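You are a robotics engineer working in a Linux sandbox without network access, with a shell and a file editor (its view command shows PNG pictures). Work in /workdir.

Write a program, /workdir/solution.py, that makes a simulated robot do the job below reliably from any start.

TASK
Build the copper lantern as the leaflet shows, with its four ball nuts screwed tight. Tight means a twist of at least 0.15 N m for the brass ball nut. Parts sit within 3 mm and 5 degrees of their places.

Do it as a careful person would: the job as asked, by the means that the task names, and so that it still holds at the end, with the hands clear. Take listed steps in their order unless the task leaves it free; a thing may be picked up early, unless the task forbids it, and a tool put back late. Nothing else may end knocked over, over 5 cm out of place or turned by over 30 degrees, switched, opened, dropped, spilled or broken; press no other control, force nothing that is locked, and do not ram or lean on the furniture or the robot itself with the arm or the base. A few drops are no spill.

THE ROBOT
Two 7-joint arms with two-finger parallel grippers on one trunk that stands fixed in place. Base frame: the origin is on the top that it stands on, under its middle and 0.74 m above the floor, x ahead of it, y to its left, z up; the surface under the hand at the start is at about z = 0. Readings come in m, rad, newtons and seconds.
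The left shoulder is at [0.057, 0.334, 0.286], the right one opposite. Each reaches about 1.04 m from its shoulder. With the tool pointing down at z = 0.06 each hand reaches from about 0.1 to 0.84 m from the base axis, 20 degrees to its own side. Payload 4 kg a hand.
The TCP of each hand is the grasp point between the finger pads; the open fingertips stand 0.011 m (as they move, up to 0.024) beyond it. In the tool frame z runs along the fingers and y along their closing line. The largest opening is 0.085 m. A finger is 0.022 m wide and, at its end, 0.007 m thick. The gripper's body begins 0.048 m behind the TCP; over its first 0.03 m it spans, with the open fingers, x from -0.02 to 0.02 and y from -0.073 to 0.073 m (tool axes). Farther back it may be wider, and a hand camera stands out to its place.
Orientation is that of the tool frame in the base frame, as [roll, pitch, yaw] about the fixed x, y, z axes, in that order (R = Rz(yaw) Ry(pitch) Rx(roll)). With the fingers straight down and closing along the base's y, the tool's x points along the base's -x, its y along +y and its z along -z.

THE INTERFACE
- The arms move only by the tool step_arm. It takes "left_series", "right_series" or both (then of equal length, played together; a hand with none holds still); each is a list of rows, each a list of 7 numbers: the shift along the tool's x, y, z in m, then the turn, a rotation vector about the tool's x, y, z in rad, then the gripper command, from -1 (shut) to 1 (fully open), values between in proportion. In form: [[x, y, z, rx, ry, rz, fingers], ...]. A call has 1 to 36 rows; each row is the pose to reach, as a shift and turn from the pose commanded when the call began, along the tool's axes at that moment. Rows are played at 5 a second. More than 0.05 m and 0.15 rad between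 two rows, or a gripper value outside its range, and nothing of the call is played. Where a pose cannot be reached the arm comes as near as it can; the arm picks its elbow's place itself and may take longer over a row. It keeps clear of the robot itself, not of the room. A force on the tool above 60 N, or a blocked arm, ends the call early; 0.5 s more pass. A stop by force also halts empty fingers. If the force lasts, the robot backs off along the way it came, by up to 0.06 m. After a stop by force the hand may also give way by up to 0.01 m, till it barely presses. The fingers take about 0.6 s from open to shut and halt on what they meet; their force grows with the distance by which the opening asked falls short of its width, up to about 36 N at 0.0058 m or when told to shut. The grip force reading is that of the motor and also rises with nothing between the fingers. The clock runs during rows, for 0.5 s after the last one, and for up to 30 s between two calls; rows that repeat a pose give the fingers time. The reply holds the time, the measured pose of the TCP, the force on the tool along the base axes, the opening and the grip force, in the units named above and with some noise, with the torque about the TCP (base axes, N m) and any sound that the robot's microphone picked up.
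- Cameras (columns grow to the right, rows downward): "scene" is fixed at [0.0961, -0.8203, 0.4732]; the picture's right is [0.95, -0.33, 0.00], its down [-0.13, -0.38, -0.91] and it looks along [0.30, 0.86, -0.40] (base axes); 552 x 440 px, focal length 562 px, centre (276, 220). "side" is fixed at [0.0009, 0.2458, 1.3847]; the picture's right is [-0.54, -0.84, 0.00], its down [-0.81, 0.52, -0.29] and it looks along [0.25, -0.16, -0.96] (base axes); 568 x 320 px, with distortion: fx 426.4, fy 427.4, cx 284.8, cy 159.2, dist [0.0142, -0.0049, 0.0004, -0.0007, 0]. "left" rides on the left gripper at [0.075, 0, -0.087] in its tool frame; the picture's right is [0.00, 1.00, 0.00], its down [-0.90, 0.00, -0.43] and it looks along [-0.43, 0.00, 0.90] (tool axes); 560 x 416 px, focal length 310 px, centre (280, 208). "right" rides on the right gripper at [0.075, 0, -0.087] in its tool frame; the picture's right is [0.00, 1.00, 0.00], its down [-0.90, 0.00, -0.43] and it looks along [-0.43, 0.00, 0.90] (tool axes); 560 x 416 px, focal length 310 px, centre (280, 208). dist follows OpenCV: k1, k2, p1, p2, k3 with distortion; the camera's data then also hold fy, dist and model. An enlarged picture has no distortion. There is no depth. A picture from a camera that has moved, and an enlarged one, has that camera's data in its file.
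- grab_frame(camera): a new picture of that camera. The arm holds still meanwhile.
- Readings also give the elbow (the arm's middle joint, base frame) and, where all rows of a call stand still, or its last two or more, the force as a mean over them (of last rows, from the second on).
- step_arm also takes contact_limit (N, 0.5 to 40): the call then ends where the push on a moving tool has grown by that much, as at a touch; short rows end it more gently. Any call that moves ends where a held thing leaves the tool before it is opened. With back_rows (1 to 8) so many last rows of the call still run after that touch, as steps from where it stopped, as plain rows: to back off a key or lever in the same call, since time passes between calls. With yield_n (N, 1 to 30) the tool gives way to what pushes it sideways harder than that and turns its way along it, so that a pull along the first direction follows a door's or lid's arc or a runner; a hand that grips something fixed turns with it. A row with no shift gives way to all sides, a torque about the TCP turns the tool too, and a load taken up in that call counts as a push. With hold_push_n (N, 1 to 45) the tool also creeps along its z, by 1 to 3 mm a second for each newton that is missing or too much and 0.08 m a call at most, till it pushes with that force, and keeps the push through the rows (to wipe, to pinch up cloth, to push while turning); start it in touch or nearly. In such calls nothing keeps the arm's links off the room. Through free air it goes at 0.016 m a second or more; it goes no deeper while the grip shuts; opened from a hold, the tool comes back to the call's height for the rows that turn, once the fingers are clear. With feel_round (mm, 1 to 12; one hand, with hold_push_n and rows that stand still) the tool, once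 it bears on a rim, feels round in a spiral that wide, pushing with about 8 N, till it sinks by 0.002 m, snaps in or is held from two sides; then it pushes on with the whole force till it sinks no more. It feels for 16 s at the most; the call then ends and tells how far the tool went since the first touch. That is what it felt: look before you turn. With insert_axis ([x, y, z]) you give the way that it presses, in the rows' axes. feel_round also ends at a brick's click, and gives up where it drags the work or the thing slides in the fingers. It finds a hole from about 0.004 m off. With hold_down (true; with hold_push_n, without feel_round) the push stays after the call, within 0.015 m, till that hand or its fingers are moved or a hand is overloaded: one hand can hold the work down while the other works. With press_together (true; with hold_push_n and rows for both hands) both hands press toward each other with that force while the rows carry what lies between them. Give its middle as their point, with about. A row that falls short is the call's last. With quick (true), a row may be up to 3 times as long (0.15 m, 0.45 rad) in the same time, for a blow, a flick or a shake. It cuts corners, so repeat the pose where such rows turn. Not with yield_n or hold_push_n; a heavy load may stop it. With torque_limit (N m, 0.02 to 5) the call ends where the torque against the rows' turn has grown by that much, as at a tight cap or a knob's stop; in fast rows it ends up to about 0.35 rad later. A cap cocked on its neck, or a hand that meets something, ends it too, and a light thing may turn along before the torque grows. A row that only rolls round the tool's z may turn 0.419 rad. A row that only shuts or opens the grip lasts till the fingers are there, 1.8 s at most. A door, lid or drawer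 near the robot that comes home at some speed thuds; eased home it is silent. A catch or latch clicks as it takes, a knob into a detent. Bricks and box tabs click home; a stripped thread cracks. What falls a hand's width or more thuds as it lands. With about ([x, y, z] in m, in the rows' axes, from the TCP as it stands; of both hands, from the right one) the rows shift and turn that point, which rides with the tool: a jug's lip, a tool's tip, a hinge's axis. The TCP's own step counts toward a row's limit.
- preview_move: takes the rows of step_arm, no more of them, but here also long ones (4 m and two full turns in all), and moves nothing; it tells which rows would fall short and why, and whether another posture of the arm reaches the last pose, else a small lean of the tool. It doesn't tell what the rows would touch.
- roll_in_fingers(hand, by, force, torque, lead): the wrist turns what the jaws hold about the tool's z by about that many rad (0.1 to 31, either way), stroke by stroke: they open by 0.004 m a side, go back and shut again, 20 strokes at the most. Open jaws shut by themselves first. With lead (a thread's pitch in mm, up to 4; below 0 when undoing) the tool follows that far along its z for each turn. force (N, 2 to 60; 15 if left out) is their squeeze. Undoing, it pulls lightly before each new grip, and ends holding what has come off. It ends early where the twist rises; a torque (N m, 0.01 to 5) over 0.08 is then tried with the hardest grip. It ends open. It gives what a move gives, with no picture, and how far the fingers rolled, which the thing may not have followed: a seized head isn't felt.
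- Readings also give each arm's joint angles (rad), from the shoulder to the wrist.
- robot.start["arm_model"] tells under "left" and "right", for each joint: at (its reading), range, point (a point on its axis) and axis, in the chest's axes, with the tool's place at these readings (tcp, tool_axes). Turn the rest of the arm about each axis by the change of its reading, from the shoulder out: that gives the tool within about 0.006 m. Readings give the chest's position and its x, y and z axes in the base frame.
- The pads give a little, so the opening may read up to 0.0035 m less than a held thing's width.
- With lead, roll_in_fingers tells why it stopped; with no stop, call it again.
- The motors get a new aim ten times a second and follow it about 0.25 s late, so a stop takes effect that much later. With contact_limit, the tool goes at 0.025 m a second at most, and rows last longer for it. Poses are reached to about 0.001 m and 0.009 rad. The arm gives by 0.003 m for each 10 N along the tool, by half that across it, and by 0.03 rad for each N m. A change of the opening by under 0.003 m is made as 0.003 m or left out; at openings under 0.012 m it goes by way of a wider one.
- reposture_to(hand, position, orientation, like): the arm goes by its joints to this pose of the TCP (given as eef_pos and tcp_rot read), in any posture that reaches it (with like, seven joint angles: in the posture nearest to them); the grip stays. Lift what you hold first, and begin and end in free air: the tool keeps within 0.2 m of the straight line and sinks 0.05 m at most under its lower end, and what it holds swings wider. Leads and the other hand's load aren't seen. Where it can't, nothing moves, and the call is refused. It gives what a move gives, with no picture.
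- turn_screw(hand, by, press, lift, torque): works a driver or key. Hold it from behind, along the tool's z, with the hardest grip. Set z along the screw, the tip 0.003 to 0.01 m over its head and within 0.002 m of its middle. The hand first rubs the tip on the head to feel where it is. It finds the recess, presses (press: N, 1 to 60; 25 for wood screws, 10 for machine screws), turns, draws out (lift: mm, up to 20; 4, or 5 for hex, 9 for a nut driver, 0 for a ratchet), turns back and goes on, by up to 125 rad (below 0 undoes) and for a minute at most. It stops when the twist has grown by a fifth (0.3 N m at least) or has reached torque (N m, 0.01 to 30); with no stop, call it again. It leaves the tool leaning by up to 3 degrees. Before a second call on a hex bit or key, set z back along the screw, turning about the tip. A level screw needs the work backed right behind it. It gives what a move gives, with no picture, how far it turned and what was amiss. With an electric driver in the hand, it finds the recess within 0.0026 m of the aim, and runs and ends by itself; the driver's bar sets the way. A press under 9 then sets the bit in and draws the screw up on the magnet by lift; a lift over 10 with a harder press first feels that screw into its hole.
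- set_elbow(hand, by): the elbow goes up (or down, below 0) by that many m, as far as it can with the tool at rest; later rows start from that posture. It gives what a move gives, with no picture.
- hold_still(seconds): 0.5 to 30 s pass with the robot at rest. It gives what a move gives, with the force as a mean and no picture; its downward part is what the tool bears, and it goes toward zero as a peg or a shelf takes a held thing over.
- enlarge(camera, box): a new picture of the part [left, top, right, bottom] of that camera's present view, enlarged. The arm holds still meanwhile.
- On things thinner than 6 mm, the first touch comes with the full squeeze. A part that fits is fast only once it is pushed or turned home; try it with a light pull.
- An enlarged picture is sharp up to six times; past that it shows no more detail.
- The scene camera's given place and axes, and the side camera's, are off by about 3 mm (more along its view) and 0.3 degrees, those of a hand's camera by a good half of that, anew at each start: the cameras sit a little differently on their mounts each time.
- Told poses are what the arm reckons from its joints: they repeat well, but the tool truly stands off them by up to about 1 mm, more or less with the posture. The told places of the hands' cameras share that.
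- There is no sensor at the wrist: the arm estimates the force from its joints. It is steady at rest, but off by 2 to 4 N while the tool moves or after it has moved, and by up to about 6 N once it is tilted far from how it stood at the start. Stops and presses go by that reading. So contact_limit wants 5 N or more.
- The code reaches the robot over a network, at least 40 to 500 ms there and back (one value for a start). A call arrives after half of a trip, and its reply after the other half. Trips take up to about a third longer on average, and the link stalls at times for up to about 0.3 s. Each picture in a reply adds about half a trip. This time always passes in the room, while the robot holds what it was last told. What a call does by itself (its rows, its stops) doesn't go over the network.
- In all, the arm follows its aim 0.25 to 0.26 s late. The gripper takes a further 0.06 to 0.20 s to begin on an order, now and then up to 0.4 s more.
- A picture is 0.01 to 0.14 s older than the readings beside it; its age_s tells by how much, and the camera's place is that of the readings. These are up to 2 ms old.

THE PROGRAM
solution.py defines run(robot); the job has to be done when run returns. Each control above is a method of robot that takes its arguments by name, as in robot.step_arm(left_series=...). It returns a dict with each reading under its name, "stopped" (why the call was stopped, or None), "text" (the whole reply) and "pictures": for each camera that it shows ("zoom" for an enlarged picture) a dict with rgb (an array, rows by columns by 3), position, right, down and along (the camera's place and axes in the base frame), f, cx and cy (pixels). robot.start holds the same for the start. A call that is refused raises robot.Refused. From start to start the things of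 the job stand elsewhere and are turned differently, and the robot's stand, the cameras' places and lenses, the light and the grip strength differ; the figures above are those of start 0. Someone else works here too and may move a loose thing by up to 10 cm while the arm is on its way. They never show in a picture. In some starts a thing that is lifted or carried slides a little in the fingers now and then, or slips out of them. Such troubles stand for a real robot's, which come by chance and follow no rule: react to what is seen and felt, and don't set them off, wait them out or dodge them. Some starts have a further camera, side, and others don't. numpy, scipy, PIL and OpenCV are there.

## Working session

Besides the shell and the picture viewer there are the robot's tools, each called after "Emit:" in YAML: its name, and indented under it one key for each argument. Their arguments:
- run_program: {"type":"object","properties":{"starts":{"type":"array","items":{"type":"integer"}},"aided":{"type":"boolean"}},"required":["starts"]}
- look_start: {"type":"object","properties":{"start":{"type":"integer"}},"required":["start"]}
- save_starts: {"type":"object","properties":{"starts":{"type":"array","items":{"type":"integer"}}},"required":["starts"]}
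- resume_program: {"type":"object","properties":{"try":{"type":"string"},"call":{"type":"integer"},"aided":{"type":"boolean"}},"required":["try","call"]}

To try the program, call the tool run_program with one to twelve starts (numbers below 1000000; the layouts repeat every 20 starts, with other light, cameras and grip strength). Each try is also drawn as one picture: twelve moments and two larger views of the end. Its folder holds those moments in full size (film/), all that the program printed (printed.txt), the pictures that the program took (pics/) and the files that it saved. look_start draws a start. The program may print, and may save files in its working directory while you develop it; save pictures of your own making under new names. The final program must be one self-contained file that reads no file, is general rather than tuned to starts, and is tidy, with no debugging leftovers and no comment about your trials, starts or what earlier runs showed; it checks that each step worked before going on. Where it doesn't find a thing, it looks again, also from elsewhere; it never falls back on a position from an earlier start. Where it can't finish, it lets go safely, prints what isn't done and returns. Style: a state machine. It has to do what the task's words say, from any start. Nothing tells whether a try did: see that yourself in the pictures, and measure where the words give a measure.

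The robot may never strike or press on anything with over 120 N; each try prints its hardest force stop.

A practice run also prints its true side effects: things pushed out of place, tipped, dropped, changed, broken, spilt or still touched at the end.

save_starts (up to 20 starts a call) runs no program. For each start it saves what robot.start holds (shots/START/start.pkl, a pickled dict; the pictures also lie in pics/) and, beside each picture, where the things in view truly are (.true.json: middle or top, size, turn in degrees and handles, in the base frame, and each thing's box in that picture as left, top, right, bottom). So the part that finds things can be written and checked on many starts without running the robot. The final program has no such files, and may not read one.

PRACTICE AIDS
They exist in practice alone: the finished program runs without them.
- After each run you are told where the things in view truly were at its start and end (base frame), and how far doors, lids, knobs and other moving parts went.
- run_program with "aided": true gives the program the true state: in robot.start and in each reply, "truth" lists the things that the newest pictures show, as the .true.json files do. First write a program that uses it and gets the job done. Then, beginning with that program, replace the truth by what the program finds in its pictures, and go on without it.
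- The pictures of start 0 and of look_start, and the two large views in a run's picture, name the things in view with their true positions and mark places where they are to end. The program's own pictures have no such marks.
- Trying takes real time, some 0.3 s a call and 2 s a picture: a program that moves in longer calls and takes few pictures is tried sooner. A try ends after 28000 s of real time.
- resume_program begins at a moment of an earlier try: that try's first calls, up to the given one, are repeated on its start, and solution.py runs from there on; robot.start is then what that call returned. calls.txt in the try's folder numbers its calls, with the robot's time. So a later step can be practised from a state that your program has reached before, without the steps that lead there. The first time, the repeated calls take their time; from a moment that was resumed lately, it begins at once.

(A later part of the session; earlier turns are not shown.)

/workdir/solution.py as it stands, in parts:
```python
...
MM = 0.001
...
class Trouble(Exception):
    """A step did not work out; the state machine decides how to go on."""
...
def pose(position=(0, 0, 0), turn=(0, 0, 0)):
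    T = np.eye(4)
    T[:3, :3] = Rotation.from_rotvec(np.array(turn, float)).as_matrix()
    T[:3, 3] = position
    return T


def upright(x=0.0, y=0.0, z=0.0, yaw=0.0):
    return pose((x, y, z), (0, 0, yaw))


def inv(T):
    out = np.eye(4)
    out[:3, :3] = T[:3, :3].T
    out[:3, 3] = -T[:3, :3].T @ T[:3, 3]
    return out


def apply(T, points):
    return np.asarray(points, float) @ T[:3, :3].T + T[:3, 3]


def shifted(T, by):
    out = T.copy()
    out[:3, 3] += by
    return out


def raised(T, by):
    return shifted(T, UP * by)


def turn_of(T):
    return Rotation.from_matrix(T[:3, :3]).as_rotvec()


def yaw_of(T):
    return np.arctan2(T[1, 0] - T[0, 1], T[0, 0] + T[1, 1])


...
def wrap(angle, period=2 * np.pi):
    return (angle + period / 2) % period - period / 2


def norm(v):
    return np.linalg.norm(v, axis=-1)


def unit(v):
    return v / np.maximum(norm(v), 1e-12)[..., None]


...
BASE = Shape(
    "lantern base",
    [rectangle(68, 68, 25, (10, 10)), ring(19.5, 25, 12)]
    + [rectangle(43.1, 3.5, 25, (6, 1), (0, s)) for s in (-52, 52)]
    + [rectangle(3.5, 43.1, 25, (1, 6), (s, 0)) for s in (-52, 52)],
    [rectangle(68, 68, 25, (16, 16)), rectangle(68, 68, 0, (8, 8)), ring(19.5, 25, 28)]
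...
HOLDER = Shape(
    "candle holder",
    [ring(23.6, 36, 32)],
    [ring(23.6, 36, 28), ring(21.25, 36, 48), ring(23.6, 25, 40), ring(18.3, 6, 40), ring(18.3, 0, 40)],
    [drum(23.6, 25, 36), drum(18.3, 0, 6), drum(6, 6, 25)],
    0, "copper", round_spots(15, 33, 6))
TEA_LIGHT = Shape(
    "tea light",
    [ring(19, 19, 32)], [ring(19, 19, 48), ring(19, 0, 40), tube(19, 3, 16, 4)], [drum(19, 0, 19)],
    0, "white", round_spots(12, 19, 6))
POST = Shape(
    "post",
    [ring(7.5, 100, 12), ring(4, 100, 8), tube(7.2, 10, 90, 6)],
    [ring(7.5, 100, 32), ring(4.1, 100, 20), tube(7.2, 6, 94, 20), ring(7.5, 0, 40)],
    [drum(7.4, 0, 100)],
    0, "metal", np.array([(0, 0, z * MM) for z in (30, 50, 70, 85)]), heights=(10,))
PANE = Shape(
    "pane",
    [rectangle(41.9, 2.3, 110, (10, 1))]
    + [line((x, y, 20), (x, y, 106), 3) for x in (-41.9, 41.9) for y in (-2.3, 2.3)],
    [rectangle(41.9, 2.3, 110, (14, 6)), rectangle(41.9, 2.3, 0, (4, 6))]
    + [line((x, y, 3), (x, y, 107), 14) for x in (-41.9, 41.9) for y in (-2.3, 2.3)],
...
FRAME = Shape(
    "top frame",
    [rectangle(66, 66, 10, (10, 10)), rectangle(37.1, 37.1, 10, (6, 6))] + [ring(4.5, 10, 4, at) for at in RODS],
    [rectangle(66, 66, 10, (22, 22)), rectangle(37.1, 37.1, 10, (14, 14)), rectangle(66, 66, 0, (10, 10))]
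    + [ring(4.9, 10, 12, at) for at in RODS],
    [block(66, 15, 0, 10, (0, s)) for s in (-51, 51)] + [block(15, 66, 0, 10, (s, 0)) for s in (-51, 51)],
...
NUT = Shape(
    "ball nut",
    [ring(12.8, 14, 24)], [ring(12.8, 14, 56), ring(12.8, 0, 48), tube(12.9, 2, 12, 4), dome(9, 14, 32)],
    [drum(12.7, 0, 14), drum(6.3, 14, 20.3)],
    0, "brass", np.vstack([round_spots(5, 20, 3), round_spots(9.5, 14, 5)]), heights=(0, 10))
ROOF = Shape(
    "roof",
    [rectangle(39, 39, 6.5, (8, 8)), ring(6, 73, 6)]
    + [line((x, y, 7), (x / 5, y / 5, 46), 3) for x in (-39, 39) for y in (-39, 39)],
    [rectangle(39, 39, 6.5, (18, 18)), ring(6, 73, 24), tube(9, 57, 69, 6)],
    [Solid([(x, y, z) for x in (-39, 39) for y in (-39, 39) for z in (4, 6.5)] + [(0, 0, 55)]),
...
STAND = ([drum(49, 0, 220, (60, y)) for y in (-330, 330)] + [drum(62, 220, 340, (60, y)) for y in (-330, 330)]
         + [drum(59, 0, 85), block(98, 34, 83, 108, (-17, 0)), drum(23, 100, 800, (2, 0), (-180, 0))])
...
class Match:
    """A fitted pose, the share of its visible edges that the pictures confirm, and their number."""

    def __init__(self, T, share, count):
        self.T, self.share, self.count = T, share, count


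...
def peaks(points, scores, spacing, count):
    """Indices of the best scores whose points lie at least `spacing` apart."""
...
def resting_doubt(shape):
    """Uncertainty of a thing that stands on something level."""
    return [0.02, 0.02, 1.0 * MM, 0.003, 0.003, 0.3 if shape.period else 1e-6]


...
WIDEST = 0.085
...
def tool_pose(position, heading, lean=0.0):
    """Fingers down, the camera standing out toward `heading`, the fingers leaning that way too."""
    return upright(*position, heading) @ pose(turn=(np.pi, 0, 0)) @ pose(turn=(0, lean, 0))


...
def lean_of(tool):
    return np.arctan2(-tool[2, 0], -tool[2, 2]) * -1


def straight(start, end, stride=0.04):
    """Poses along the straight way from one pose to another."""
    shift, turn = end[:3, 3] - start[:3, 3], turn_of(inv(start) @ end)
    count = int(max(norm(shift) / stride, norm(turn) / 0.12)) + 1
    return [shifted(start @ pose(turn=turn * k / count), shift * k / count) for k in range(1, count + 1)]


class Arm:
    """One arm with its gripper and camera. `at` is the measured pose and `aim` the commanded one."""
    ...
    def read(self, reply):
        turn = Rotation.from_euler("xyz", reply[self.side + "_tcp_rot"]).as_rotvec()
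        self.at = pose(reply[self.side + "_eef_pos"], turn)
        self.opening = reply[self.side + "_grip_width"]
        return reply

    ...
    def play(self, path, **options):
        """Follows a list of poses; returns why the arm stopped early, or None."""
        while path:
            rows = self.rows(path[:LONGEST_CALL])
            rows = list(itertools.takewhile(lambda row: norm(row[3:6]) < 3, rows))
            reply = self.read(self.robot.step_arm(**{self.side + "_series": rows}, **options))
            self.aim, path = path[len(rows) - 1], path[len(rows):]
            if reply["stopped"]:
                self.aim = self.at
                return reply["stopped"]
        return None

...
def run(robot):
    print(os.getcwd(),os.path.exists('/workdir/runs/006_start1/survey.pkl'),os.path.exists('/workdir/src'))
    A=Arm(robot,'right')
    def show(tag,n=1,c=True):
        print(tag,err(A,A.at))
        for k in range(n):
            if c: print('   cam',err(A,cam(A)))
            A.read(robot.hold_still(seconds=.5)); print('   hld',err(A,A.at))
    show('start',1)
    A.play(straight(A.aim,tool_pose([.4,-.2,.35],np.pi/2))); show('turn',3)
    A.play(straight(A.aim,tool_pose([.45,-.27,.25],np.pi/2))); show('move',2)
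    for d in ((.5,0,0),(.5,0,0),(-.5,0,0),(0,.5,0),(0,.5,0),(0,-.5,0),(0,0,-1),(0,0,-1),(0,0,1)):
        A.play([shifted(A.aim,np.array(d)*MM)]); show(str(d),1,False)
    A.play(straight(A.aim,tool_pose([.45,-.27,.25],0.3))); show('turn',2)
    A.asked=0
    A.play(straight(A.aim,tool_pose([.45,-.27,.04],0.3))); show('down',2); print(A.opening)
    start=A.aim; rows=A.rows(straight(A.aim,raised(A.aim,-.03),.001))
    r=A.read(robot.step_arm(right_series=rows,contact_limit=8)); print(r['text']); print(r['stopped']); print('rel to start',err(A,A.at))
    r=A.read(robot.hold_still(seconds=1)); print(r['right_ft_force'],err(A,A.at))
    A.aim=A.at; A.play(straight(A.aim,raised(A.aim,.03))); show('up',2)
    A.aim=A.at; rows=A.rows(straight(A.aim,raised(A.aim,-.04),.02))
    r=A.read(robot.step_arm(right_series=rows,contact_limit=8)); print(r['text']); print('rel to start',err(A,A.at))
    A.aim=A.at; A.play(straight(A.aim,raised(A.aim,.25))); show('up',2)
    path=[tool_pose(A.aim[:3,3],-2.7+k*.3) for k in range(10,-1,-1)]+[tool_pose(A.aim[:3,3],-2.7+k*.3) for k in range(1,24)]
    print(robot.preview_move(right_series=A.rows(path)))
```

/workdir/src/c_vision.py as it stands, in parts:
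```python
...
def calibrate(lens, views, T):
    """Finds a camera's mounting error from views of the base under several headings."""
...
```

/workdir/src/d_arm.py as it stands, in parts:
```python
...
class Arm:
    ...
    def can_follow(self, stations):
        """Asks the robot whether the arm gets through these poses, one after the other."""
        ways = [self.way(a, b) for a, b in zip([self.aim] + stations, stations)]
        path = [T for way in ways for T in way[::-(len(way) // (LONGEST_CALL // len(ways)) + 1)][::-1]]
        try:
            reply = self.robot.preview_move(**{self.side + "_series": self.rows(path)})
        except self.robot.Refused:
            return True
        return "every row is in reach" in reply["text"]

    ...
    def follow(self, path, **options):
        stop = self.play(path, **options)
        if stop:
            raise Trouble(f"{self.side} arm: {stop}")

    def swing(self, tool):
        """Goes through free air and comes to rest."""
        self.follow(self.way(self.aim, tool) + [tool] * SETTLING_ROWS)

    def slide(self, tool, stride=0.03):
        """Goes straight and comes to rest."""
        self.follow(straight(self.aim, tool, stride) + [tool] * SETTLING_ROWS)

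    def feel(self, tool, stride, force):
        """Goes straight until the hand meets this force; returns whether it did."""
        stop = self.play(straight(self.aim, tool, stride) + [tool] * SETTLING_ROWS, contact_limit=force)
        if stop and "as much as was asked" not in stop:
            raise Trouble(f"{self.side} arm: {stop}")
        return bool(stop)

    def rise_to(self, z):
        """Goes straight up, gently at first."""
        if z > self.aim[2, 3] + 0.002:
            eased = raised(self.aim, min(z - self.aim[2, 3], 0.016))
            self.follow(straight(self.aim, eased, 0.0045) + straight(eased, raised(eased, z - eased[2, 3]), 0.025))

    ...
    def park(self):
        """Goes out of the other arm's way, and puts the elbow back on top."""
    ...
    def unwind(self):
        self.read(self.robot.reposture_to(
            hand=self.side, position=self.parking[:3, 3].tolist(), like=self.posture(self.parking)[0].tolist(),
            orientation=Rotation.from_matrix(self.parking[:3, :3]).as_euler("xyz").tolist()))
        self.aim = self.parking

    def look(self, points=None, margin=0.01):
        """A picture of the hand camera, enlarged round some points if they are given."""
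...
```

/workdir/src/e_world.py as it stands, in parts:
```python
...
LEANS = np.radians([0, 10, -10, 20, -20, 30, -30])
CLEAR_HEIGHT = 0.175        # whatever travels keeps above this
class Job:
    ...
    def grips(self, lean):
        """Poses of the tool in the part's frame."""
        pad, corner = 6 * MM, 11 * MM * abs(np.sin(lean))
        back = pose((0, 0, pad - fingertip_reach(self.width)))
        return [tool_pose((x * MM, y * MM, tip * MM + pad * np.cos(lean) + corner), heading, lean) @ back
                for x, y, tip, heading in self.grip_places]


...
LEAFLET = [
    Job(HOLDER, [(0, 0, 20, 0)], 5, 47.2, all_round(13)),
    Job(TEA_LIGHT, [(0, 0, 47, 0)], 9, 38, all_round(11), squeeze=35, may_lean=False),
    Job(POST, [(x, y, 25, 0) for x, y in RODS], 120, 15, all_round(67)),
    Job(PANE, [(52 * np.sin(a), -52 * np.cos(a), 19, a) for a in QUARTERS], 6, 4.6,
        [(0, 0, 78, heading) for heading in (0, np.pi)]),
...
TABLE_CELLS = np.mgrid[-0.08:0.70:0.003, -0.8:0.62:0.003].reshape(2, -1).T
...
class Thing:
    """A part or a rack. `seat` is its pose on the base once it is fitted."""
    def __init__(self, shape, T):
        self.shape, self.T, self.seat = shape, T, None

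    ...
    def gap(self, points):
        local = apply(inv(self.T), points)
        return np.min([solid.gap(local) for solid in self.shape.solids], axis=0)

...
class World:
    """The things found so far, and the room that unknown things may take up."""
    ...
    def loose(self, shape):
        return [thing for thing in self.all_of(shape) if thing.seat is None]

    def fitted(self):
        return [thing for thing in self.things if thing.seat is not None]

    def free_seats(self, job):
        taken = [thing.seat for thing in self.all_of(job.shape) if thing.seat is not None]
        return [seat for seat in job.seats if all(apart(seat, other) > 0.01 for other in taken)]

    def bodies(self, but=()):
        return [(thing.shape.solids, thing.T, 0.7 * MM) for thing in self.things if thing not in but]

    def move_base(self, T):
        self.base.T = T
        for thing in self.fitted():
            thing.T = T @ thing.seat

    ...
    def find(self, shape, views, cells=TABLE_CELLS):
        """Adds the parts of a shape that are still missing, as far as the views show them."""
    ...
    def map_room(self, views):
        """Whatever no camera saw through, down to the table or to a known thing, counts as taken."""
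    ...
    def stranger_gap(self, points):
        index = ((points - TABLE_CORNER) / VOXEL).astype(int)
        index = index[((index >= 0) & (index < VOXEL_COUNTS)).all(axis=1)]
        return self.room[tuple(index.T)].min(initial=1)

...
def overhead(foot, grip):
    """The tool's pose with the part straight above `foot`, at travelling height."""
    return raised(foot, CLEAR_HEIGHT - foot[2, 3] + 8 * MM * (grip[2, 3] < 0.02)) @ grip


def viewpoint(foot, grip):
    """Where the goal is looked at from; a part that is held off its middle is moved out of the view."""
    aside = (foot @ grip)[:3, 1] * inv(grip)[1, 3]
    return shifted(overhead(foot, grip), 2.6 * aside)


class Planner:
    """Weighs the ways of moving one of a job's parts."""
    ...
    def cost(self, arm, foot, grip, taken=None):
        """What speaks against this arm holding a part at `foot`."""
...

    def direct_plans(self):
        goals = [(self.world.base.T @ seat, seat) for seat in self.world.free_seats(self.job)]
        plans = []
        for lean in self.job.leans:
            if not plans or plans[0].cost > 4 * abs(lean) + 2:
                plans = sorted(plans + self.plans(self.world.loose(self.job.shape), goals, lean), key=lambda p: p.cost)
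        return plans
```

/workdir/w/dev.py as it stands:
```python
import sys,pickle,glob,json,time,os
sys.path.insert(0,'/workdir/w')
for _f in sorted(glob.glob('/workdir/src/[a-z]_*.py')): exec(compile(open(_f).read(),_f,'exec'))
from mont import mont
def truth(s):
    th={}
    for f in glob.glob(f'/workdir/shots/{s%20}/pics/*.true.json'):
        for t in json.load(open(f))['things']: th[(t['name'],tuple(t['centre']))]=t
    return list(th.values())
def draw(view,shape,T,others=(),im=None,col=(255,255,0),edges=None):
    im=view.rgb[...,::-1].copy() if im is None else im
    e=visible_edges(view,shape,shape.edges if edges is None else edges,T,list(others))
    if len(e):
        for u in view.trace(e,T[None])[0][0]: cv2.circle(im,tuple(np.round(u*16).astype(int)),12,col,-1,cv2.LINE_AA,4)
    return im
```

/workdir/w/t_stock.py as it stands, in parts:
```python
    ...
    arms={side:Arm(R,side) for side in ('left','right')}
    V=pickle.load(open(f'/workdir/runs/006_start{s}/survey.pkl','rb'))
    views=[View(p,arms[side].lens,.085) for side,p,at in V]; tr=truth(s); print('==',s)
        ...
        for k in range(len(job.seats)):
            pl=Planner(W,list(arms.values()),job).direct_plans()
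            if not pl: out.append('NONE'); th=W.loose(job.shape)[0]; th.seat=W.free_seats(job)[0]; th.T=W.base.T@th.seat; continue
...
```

View /workdir/w/a.png

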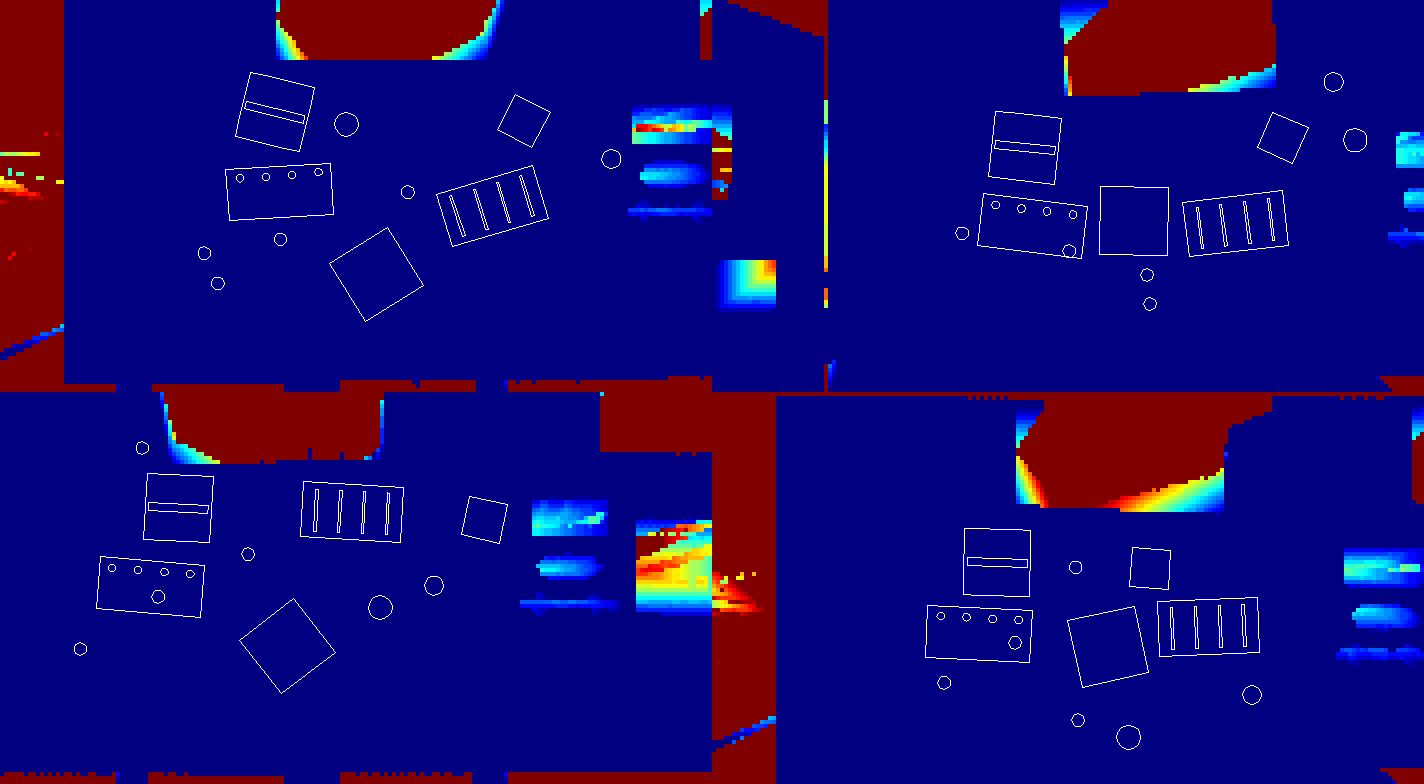

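```bash
cd /workdir && cat >> src/e_world.py <<'E'

    def free_spots(self, arms):
        """Roomy places on the table from which one of the arms takes a part with ease, best first."""
        cells = np.mgrid[0.12:0.56:0.02, -0.44:0.45:0.02].reshape(2, -1).T
        points = np.c_[cells, np.full(len(cells), 0.004)]
        others = [thing.gap(points) for thing in self.world.things] + [solid.gap(points) for solid in STAND]
        room = np.min(others + [[self.world.stranger_gap(point[None]) for point in points]], axis=0)
        scores = np.minimum(room - self.job.shape.radius, 0.06) - 0.05 * norm(cells - self.world.base.T[:2, 3])
        easy = np.any([np.abs(norm(cells - arm.shoulder[:2]) - 0.46) < 0.16 for arm in arms], axis=0)
        scores[~easy | (room < self.job.shape.radius + 0.015)] = -np.inf
        return [upright(*cells[k]) for k in peaks(cells, scores, 0.05, 12)]

    def staging_plans(self):
        """Plans that first set a part down where it can be taken straight to its seat."""
        seats = [self.world.base.T @ seat @ upright(yaw=turn)
                 for seat in self.world.free_seats(self.job) for turn in self.job.turns]
        fitters = [arm for arm in self.arms
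                   if any(self.cost(arm, T, grip) < 6 for T in seats for grip in self.job.grips(0)[:8])]
        if self.job.shape in (PANE, FRAME) or not fitters:
            return []
        goals = [(T, None) for T in self.free_spots(fitters)]
        return self.best_leaning(goals, LEANS)

    def direct_plans(self):
        goals = [(self.world.base.T @ seat, seat) for seat in self.world.free_seats(self.job)]
        return self.best_leaning(goals, self.job.leans)

    def best_leaning(self, goals, leans):
        plans = []
        for lean in leans:
            if not plans or plans[0].cost > 4 * abs(lean) + 2:
                plans = sorted(plans + self.plans(self.world.loose(self.job.shape), goals, lean), key=lambda p: p.cost)
        return plans

    def all_plans(self):
        plans = self.direct_plans()
        if not plans or plans[0].cost > 6:
            detours = self.staging_plans()
            for plan in detours:
                plan.cost += 5 + 10 * plan.thing.stagings
            plans += detours
        return sorted(plans, key=lambda plan: plan.cost)
E
python3 - <<'E'
p='/workdir/src/e_world.py'; s=open(p).read()
a=s.index('    def direct_plans(self):'); b=s.index('    def free_spots(')
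s=s[:a]+s[b:]
s=s.replace("self.shape, self.T, self.seat = shape, T, None","self.shape, self.T, self.seat, self.stagings = shape, T, None, 0")
open(p,'w').write(s)
E
cat > src/f_machine.py <<'E'


# ---------------------------------------------------------------- the state machine

class State(enum.Enum):
    SURVEY = enum.auto()
    CHOOSE = enum.auto()
    APPROACH = enum.auto()
    GRASP = enum.auto()
    CARRY = enum.auto()
    ALIGN = enum.auto()
    INSERT = enum.auto()
    SCREW = enum.auto()
    RELEASE = enum.auto()
    CHECK = enum.auto()
    SEARCH = enum.auto()
    RECOVER = enum.auto()
    INSPECT = enum.auto()
    GIVE_UP = enum.auto()
    DONE = enum.auto()


SURVEY_ROWS = {"left": (0.39, 0.22, 0.05, -0.12), "right": (-0.56, -0.39, -0.22, -0.05, 0.12)}
HOVER = 6 * MM
CONFIRMED = 0.45            # least share of a thing's edges that a picture has to bear out
MOST_TROUBLES = 3


def level(T):
    return upright(*T[:3, 3], yaw_of(T))


class Builder:
    """Each state is a method that returns the next state."""

    def __init__(self, robot):
        self.robot = robot
        self.arms = [Arm(robot, "left"), Arm(robot, "right")]
        self.world = World()
        self.calibrated = False
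        self.job = self.plan = None
        self.held = None            # the part's pose in the tool frame, while one is held
        self.troubles = 0

    # ------------------------------------------------------------ helpers

    def make_way_for(self, arm):
        for other in self.arms:
            if other is not arm:
                other.park()

    def survey_views(self):
        views = []
        for arm in self.arms:
            self.make_way_for(arm)
            arm.asked = WIDEST
            for k, y in enumerate(SURVEY_ROWS[arm.side]):
                x = (0.42, 0.25)[(k + (arm.side == "left")) % 2]
                arm.swing(tool_pose((x, y + arm.sign * 0.075, 0.38), -arm.sign * np.pi / 2))
                views.append(arm.look())
        return views

    def calibrate_cameras(self):
        base = self.world.base
        for arm in reversed(self.arms):
            self.make_way_for(arm)
            way = base.T[:2, 3] - arm.shoulder[:2]
            x, y = arm.shoulder[:2] + unit(way) * np.clip(norm(way), 0.2, 0.64)
            views = []
            for twist in (-2.2, -0.75, 0.75, 2.2):
                arm.swing(tool_pose((x, y, 0.215), np.arctan2(way[1], way[0]) - arm.sign * twist * -1))
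                views.append(arm.look(base.corners))
            base.T = calibrate(arm.lens, views, base.T)
        self.calibrated = True

    def sight_part(self, span, turn):
        """Looks at the loose part that is wanted; returns the view if it is within `span` of its place."""
        arm, thing = self.plan.arm, self.plan.thing
        view = arm.look(thing.corners, span + 3 * MM)
        doubt = resting_doubt(thing.shape)
        doubt[3:5] = [0.02 if thing.shape is PANE else 0.005] * 2
        spans = (span, span, 0, 0, 0, turn if thing.shape.period else 0)
        match = locate(thing.shape, thing.T, [view], spans, doubt, self.world.bodies(but=[thing]), step=span / 7)
        if match.share < CONFIRMED or match.count < 20:
            return None
        thing.T = match.T
        return view

    def sight_lantern(self, span, doubt):
        """Looks at the lantern; returns the view if it is within `span` of its place."""
        arm, world = self.plan.arm, self.world
        lantern, others = world.lantern(), world.bodies(but=[world.base] + world.fitted())
        view = arm.look(apply(world.base.T, lantern.corners), span)
        match = locate(lantern, world.base.T, [view], (span, span, 0, 0, 0, span / 0.1),
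                       [doubt, doubt, 1 * MM, 0.003, 0.003, doubt / 0.1], others, step=1.2 * MM)
        if match.share < CONFIRMED and match.count > 60:
            return None
        world.move_base(match.T)
        return view

    def sight_held(self):
        """Finds how the part now sits in the fingers."""
        arm, thing, shape = self.plan.arm, self.plan.thing, self.job.shape
        if abs(arm.opening - self.job.width + 1 * MM) > 3 * MM:
            raise Trouble(f"the {shape.name} is no longer between the fingers")
        view = arm.look(apply(arm.at @ self.held, shape.corners), 6 * MM)
        spin = {ROOF: 0.05, FRAME: 0.01, PANE: 0.005}.get(shape, 1e-6)
        start = view.tool @ self.held
        match = fit(shape, start, [view], [1 * MM, 0.4 * MM, 0.8 * MM, 0.005, 0.012, spin], pivot=view.tool,
                    reach=1.5 * MM)
        slid = locate(shape, start @ pose((0, 0, -3 * MM)), [view], (5 * MM, 0, 8 * MM, 0, 0.15, 0),
                      [5 * MM, 0.4 * MM, 8 * MM, 0.005, 0.1, spin], pivot=view.tool)
        if slid.share > match.share + 0.1:
            match = slid
        if match.share < CONFIRMED:
            raise Trouble(f"the {shape.name} does not show in the fingers")
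        self.held, thing.T = inv(view.tool) @ match.T, match.T

    def goal(self):
        """Where the held part's foot has to go."""
        plan = self.plan
        if plan.seat is None:
            return plan.goal
        seat = level(self.world.base.T) @ plan.seat
        return seat @ upright(yaw=min(self.job.turns, key=lambda a: abs(wrap(yaw_of(seat) + a - yaw_of(plan.goal)))))

    def bring_foot_to(self, foot, guarded=False):
        """Moves the held part, and makes up for what the arm stays short."""
        arm = self.plan.arm
        tool = foot @ inv(self.held)
        if not guarded:
            arm.slide(tool)
        elif arm.feel(tool, 0.005, 10):
            raise Trouble(f"the {self.job.shape.name} met something on its way down")
        for _ in range(2):
            short = (foot - arm.at @ self.held)[:3, 3] * (1, 1, 0)
            if norm(short) > 0.4 * MM:
                arm.slide(shifted(arm.aim, 0.8 * short))

    # ------------------------------------------------------------ states

    def survey(self):
        """Finds the base and all parts from above."""
        if not self.calibrated:
            for arm in self.arms:
                arm.rise_to(0.38)
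            for arm in sorted(self.arms, key=lambda arm: -arm.sign * arm.at[1, 3]):
                arm.unwind()
        views, world = self.survey_views(), self.world
        if not self.calibrated:
            matches = detect(BASE, views, np.c_[TABLE_CELLS, np.zeros(len(TABLE_CELLS))])
            if not matches or matches[0].share < CONFIRMED:
                raise Trouble("the lantern base was not found")
            world.base = Thing(BASE, matches[0].T)
            world.things = [world.base]
            self.calibrate_cameras()
        for shape in (FRAME, ROOF, PANE, POST, HOLDER, TEA_LIGHT, NUT):
            world.find(shape, views)
        world.map_room(views)
        return State.CHOOSE

    def choose(self):
        """Takes the leaflet's next step and picks a part, an arm and a grip for it."""
        self.job = next((job for job in LEAFLET if self.world.free_seats(job)), None)
        if self.job is None:
            return State.INSPECT
        if not self.world.loose(self.job.shape):
            raise Trouble(f"no {self.job.shape.name} was found")
        for plan in Planner(self.world, self.arms, self.job).all_plans()[:12]:
            self.make_way_for(plan.arm)
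            above_part, above_goal = overhead(plan.thing.T, plan.grip), overhead(plan.goal, plan.grip)
            if plan.arm.can_follow([above_part, plan.thing.T @ plan.grip, above_part,
                                    viewpoint(plan.goal, plan.grip), above_goal, plan.goal @ plan.grip]):
                self.plan = plan
                return State.APPROACH
        raise Trouble(f"neither arm can move the {self.job.shape.name}")

    def approach(self):
        """Checks the part from above and lowers the open fingers round it."""
        arm, thing, grip = self.plan.arm, self.plan.thing, self.plan.grip
        arm.asked = self.job.straddle
        arm.swing(overhead(level(thing.T), grip))
        if not self.sight_part(9 * MM, 0.09):
            return State.SEARCH
        tool = self.grip_pose()
        arm.follow(straight(arm.aim, raised(tool, arm.aim[2, 3] - tool[2, 3])))
        if arm.feel(tool, 0.005, 9):
            raise Trouble(f"the hand met something on its way to the {thing.shape.name}")
        return State.GRASP

    def grip_pose(self):
        T, grip = self.plan.thing.T, self.plan.grip
        tool = level(T) @ grip
        tool[:2, 3] = (T @ grip)[:2, 3]
        return tool

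    def grasp(self):
        """Centres the fingers on the part and shuts them."""
        arm, thing = self.plan.arm, self.plan.thing
        view = self.sight_part(4 * MM, 0.04)
        if not view:
            arm.rise_to(overhead(thing.T, self.plan.grip)[2, 3])
            return State.SEARCH
        miss = (self.grip_pose() - view.tool)[:3, 3] * (1, 1, 0)
        if norm(miss) > 0.5 * MM:
            arm.slide(shifted(arm.aim, miss))
        arm.grip(self.job.squeeze)
        if abs(arm.opening - self.job.width + 1 * MM) > 3 * MM:
            raise Trouble(f"the fingers did not take the {thing.shape.name}")
        offset = apply(inv(arm.at), self.grip_pose()[:3, 3])
        self.held = pose(offset * (1, 0, 1)) @ inv(self.plan.grip)
        return State.CARRY

    def carry(self):
        """Lifts the part and takes it over its goal."""
        arm, grip = self.plan.arm, self.plan.grip
        arm.rise_to(overhead(self.plan.goal, grip)[2, 3])
        arm.swing(viewpoint(self.goal(), grip))
        return State.ALIGN

    def align(self):
        """Lines the part up over its goal: first from travelling height, then from just above."""
        arm, job = self.plan.arm, self.job
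        self.sight_held()
        if self.plan.seat is None:
            self.bring_foot_to(raised(self.goal(), HOVER), guarded=True)
            return State.INSERT
        if not self.sight_lantern(7 * MM, 10 * MM):
            raise Trouble("the lantern is not where it was")
        goal = self.goal()
        self.bring_foot_to(raised(goal, CLEAR_HEIGHT - goal[2, 3]))
        self.bring_foot_to(raised(goal, job.entry + HOVER), guarded=True)
        self.sight_held()
        if not self.sight_lantern(1.2 * MM, 0.7 * MM):
            raise Trouble("the lantern is not where it was")
        self.bring_foot_to(raised(self.goal(), job.entry + HOVER))
        return State.INSERT

    def insert(self):
        """Lowers the part until it bears, and checks that this is at its seat."""
        arm, goal = self.plan.arm, self.goal()
        drop = (arm.at @ self.held)[2, 3] - goal[2, 3]
        marks = [arm.aim] + [raised(arm.aim, -depth) for depth in (min(HOVER + 5 * MM, drop), max(drop - 4 * MM, 0),
                                                                   drop + 8 * MM)]
        if marks[2][2, 3] < marks[1][2, 3]:
            touched = arm.feel(marks[1], 1 * MM, 8) or arm.feel(marks[2], 5 * MM, 8) or arm.feel(marks[3], 1 * MM, 8)
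        else:
            touched = arm.feel(marks[3], 1 * MM, 8)
        left = (arm.at @ self.held)[2, 3] - goal[2, 3]
        print(f"{self.job.shape.name}: touched {touched} at {left / MM:.1f} mm")
        if self.job.shape is NUT and self.plan.seat is not None:
            return State.SCREW
        if left > 4 * MM:
            raise Trouble(f"the {self.job.shape.name} stopped {left / MM:.0f} mm above its seat")
        return State.RELEASE

    def screw(self):
        return State.DONE

    def release(self):
        """Lets go and rises clear."""
        arm, thing = self.plan.arm, self.plan.thing
        arm.grip(self.job.straddle)
        thing.T, self.held = self.goal(), None
        arm.rise_to(overhead(thing.T, self.plan.grip)[2, 3] - max(self.plan.grip[2, 3] - 0.03, 0))
        return State.CHECK

    def check(self):
        """Looks whether the part stands where it was put."""
        arm, thing, world = self.plan.arm, self.plan.thing, self.world
        if self.plan.seat is None:
            thing.stagings += 1
            return State.CHOOSE
        arm.slide(arm.aim)
        self.sight_lantern(5 * MM, 5 * MM)
        goal = self.goal()
        view = arm.look(apply(goal, thing.shape.corners), 6 * MM)
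        match = locate(thing.shape, goal, [view], (3 * MM, 3 * MM, 6 * MM, 0, 0, 0),
                       [3 * MM, 3 * MM, 5 * MM, 0.03, 0.03, 0.03 if thing.shape.period else 1e-6],
                       world.bodies(but=[thing]))
        print("   check", np.round((match.T - goal)[:3, 3] / MM, 1), np.round(turn_of(inv(goal) @ match.T), 3))
        thing.seat = self.plan.seat
        world.move_base(world.base.T)
        self.troubles = 0
        return State.CHOOSE

    def search(self):
        raise Trouble("search")

    def recover(self):
        return State.GIVE_UP

    def inspect(self):
        return State.DONE

    def give_up(self):
        return State.DONE

    def step(self, state):
        try:
            return getattr(self, state.name.lower())()
        except (Trouble, self.robot.Refused) as trouble:
            print(f"{state.name}: {trouble}")
            self.troubles += 1
            if state is State.GIVE_UP:
                return State.DONE
            return State.RECOVER if self.troubles <= MOST_TROUBLES else State.GIVE_UP


def run(robot):
    builder, state = Builder(robot), State.SURVEY
    while state is not State.DONE:
        state = builder.step(state)
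E
sed -i 's/ - arm.sign \* twist \* -1))/ + arm.sign * twist))/' src/f_machine.py
cat > w/harness.py <<'E'

# ================= dev harness (never part of the final program)
import pickle as _pk, os as _os, time as _time, traceback as _tb, glob as _glob
np.set_printoptions(precision=2, suppress=True, linewidth=200)
_LOG = []
def _log(*a):
    _LOG.append(' '.join(map(str, a)))
    if _ECHO[0]: print(_LOG[-1])
    else:
        with open('log.txt', 'a') as f: f.write(_LOG[-1] + '\n')
_ECHO = [False]
_SHARED = {k: v for k, v in globals().items() if isinstance(v, Shape)}
_SHARED.update({'job%d' % i: j for i, j in enumerate(LEAFLET)})
class _P(_pk.Pickler):
    def persistent_id(s, o):
        if isinstance(o, (_Rec, _Replay)): return 'robot'
        if isinstance(o, (Shape, Job)):
            for k, v in _SHARED.items():
                if v is o: return k
        if isinstance(o, State): return 'state:' + o.name
        if isinstance(o, type) and o.__name__ in globals() and globals()[o.__name__] is o: return 'class:' + o.__name__
class _U(_pk.Unpickler):
    def persistent_load(s, k):
        if k.startswith('class:'): return globals()[k[6:]]
        return s.robot if k == 'robot' else State[k[6:]] if k.startswith('state:') else _SHARED[k]
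def _load(path, robot):
    u = _U(open(path, 'rb')); u.robot = robot; return u.load()
class _Rec:
    def __init__(s, robot, n=0): s.r, s.n, s.start, s.Refused, s.clock = robot, n, robot.start, robot.Refused, 0; s.save(robot.start, 'start', {})
    def save(s, r, name, kw):
        r = dict(r); r['pictures'] = {k: {**p, 'rgb': cv2.imencode('.png', p['rgb'])[1]} for k, p in (r.get('pictures') or {}).items()}
        with open('rec.pkl', 'ab') as f: _pk.dump((s.n, name, r), f)
    def __getattr__(s, name):
        def call(**kw):
            s.n += 1
            try: r = getattr(s.r, name)(**kw)
            except s.Refused as e:
                _log('  #%d REFUSED %s %s' % (s.n, name, e)); s.save({'refused': str(e)}, name, kw); raise
            s.clock = r.get('clock', s.clock); s.save(r, name, kw)
            if name in ('roll_in_fingers', 'preview_move') or r.get('stopped') or 'sound' in r['text'] or 'heard' in r['text']:
                t = [l for l in r['text'].split('\n') if not l.startswith(('left_', 'right_', 'chest', 'clock', 'left joints', 'right joints'))]
                if t != ['every row is in reach']: _log('  #%d %s: %s' % (s.n, name, ' | '.join(t).replace('; the commanded pose now lies on the row\'s line, as far along as the tool got', '')[:420]))
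            return r
        return call
class _Replay:
    class Refused(Exception): pass
    def __init__(s, folder, n=None):
        s.items = {}; f = open(folder + '/rec.pkl', 'rb'); s.clock = 0
        try:
            while True: k, name, r = _pk.load(f); s.items[k] = (name, r)
        except EOFError: pass
        s.n = min(s.items) if n is None else n; s.start = s.get(min(s.items))
    def get(s, k):
        r = dict(s.items[k][1]); r['pictures'] = {c: {**p, 'rgb': cv2.imdecode(p['rgb'], 1)} for c, p in r['pictures'].items()}; return r
    def __getattr__(s, name):
        def call(**kw):
            k = s.n + 1
            while k in s.items and s.items[k][0] != name and s.items[k][0] in ('step_arm', 'preview_move'): k += 1
            if k not in s.items: raise KeyboardInterrupt('end of record')
            if s.items[k][0] != name: return s.get(max(j for j in s.items if j <= s.n and s.items[j][0] == name))
            s.n = k; r = s.get(k); s.clock = r.get('clock', s.clock)
            if 'refused' in r: raise s.Refused(r['refused'])
            return r
        return call
_DEPTH = [0]; _ROBOT = [None]; _FITS = []
def _watch(fn, quiet=False):
    def g(*a, **k):
        _DEPTH[0] += 1
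        try: m = fn(*a, **k)
        finally: _DEPTH[0] -= 1
        if not _DEPTH[0] and not quiet:
            shape, start, views = a[:3]; A = views[0].tool[:3, :3]
            _log('  #%d %s %s %.2f/%d d' % (_ROBOT[0].n, fn.__name__, shape.name, m.share, m.count), A.T @ (m.T - start)[:3, 3] * 1e3, A.T @ start[:3, :3] @ turn_of(inv(start) @ m.T) * 1e3)
            if _ECHO[0]: _FITS.append((_ROBOT[0].n, shape, start, views, m, a, k))
        return m
    return g
fit, locate, detect = _watch(fit), _watch(locate), _watch(detect, True)
def _drive(builder, state, robot, save=True, until=None):
    _ROBOT[0] = robot
    while state is not State.DONE:
        if save:
            _os.makedirs('ck', exist_ok=True); room = builder.world.room
            if room is not None: builder.world.room = room.astype(np.float16) if state is State.CHOOSE else None
            _P(open('ck/%04d_%s.pkl' % (robot.n, state.name), 'wb')).dump((builder, state)); builder.world.room = room
        p = builder.plan
        _log('#%d t=%.0f %s' % (robot.n, robot.clock, state.name), *([builder.job.shape.name, p.arm.side, 'cost %.1f lean %.0f' % (p.cost, np.degrees(lean_of(p.grip))), 'staging' * (p.seat is None), p.thing.T[:3, 3] * 1e3] if state is State.APPROACH else []))
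        if until and until(builder, state): return state
        state = builder.step(state)
    return state
def _restore(folder, call, robot):
    files = sorted(_glob.glob(folder + '/ck/%04d_*.pkl' % call), key=_os.path.getmtime); builder, state = _load(files[-1], robot)
    if builder.world.room is None:
        fs = [f for f in sorted(_glob.glob(folder + '/ck/*_CHOOSE.pkl')) if int(_os.path.basename(f)[:4]) <= call]
        if fs: builder.world.room = _load(fs[-1], robot)[0].world.room
    for k, v in Builder.__new__(Builder).__dict__.items(): builder.__dict__.setdefault(k, v)
    return builder, state
_print = print
def print(*a):
    _print(*a)
    if not _ECHO[0]:
        with open('log.txt', 'a') as f: f.write('>> ' + ' '.join(map(str, a)) + '\n')
def run(robot):
    resume = globals().get('_RESUME')
    rec = _Rec(robot, resume[1] if resume else 0)
    builder, state = _restore('/workdir/runs/' + resume[0], resume[1], rec) if resume else (Builder(rec), State.SURVEY)
    try:
        if '_experiment' in globals(): _ROBOT[0] = rec; return _experiment(builder, state, rec)
        _drive(builder, state, rec)
    except Exception:
        _log(_tb.format_exc()); raise
E
cat > w/mk.sh <<'E'
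#!/bin/bash
# mk.sh [final | run call [extra.py]]
cd /workdir
if [ "$1" = final ]; then cat src/[a-z]_*.py > solution.py
else cat src/[a-z]_*.py w/harness.py > solution.py
  [ -n "$2" ] && echo "_RESUME=('$1',$2)" >> solution.py
  [ -n "$3" ] && cat $3 >> solution.py
fi
python3 -m py_compile solution.py && rm -rf __pycache__
E
chmod +x w/mk.sh; w/mk.sh; cd w; sed -i 's/\.direct_plans()/.all_plans()/; s|out.append(.%s/%.1f/%.0f.%(p.arm.side\[0\],p.cost,np.degrees(lean_of(p.grip)))); p.thing.seat=p.seat; p.thing.T=W.base.T@p.seat|out.append("%s/%.1f/%.0f"%(p.arm.side[0],p.cost,np.degrees(lean_of(p.grip))))\n            if p.seat is None: out.append("@"+str(p.goal[:2,3])); p.thing.T=p.goal; p.thing.stagings+=1; p=Planner(W,list(arms.values()),job).all_plans()[0]; out.append("%s/%.1f"%(p.arm.side[0],p.cost))\n            p.thing.seat=p.seat; p.thing.T=W.base.T@p.seat|' t_stock.py; python3 t_stock.py | grep -E "==|tea l|ball n|Error|line"
```

```text
== 1
   tea light r/6.9/-20 @[ 0.42 -0.16] l/1.3 2.6s
   ball nut l/1.8/0 r/1.8/0 l/2.1/0 r/5.0/0 @[ 0.36 -0.16] l/2.4 2.0s
== 3
   tea light r/2.0/0 0.1s
   ball nut l/1.8/0 r/4.0/0 l/7.5/-20 @[0.5  0.06] l/1.9 l/9.9/-20 @[ 0.12 -0.06] l/3.7 4.6s
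== 11
   tea light l/1.3/0 0.1s
   ball nut l/1.9/0 r/4.3/0 l/5.9/-10 @[ 0.2  -0.18] l/1.9 l/6.5/-20 @[ 0.32 -0.1 ] l/2.0 3.7s
== 14
   tea light r/7.1/-30 @[0.54 0.26] l/1.3 0.6s
   ball nut l/1.9/0 r/1.9/0 l/2.3/0 l/4.9/0 1.2s
```

Emit:
run_program:
  starts: [0]

```text
start 0: the program ran to its end; ended at 547 s after 278 calls; force stops 0; side effects: ln pane3 is still touched; picture: runs/008_start0/film.png
truly, at the start (base frame, m): lantern base middle [0.329, 0.056, 0.073], turned 99.0 degrees; copper candle holder middle [0.145, -0.097, 0.018], turned -161.0 degrees; white tea light middle [0.454, -0.17, 0.01], turned -106.0 degrees; copper post middle [0.315, 0.357, 0.06], turned -74.0 degrees; amber pane middle [0.323, -0.072, 0.061], turned 5.0 degrees; copper post middle [0.329, 0.307, 0.06], turned -74.0 degrees; amber pane middle [0.327, -0.12, 0.061], turned 5.0 degrees; copper post middle [0.344, 0.257, 0.06], turned -74.0 degrees; amber pane middle [0.331, -0.167, 0.061], turned 5.0 degrees; copper post middle [0.359, 0.207, 0.06], turned -74.0 degrees; amber pane middle [0.335, -0.215, 0.061], turned 5.0 degrees; walnut top frame middle [0.483, 0.249, 0.017], turned -92.0 degrees; copper pyramid roof middle [0.362, -0.366, 0.037], turned -163.0 degrees; brass ball nut middle [0.173, 0.088, 0.012], turned 20.0 degrees; brass ball nut middle [0.369, 0.425, 0.012], turned -49.0 degrees; brass ball nut middle [0.152, 0.288, 0.012], turned -127.0 degrees
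truly, at the end (base frame, m): lantern base middle [0.329, 0.056, 0.073], turned 98.0 degrees; copper candle holder middle [0.329, 0.056, 0.038], turned -168.0 degrees; white tea light middle [0.329, 0.057, 0.057], turned -112.0 degrees; copper post middle [0.269, 0.1, 0.076], turned -80.0 degrees; amber pane middle [0.336, 0.004, 0.069], turned 8.0 degrees; copper post middle [0.285, -0.004, 0.076], turned -86.0 degrees; amber pane middle [0.327, -0.12, 0.061], turned 5.0 degrees; copper post middle [0.387, 0.012, 0.076], turned -80.0 degrees; amber pane middle [0.331, -0.167, 0.061], turned 5.0 degrees; copper post middle [0.372, 0.114, 0.076], turned -80.0 degrees; amber pane middle [0.319, 0.107, 0.08], turned 8.0 degrees; walnut top frame middle [0.483, 0.249, 0.017], turned -92.0 degrees; copper pyramid roof middle [0.362, -0.366, 0.037], turned -163.0 degrees; brass ball nut middle [0.173, 0.088, 0.012], turned 20.0 degrees; brass ball nut middle [0.369, 0.425, 0.012], turned -49.0 degrees; brass ball nut middle [0.152, 0.288, 0.012], turned -127.0 degrees
candle holder: touched True at -2.3 mm
   check [-0.3 -0.  -1.9] [-0.    0.01  0.  ]
tea light: touched True at -0.9 mm
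   check [ 0.7  0.7 -1.3] [-0.01 -0.04  0.  ]
post: touched True at 2.4 mm
   check [-0.7 -1.6  6.3] [ 0.01  0.   -0.  ]
post: touched True at 0.6 mm
   check [-0.5  1.1  6.1] [-0.01 -0.    0.  ]
post: touched True at 1.3 mm
   check [-0.1 -1.7  6.3] [0.01 0.   0.  ]
post: touched True at 2.0 mm
   check [0.8 0.6 7. ] [-0.01  0.01  0.  ]
pane: touched True at -4.7 mm
   check [-2.2 -0.  -0.7] [0.   0.02 0.  ]
pane: touched True at 7.1 mm
INSERT: the pane stopped 7 mm above its seat
```

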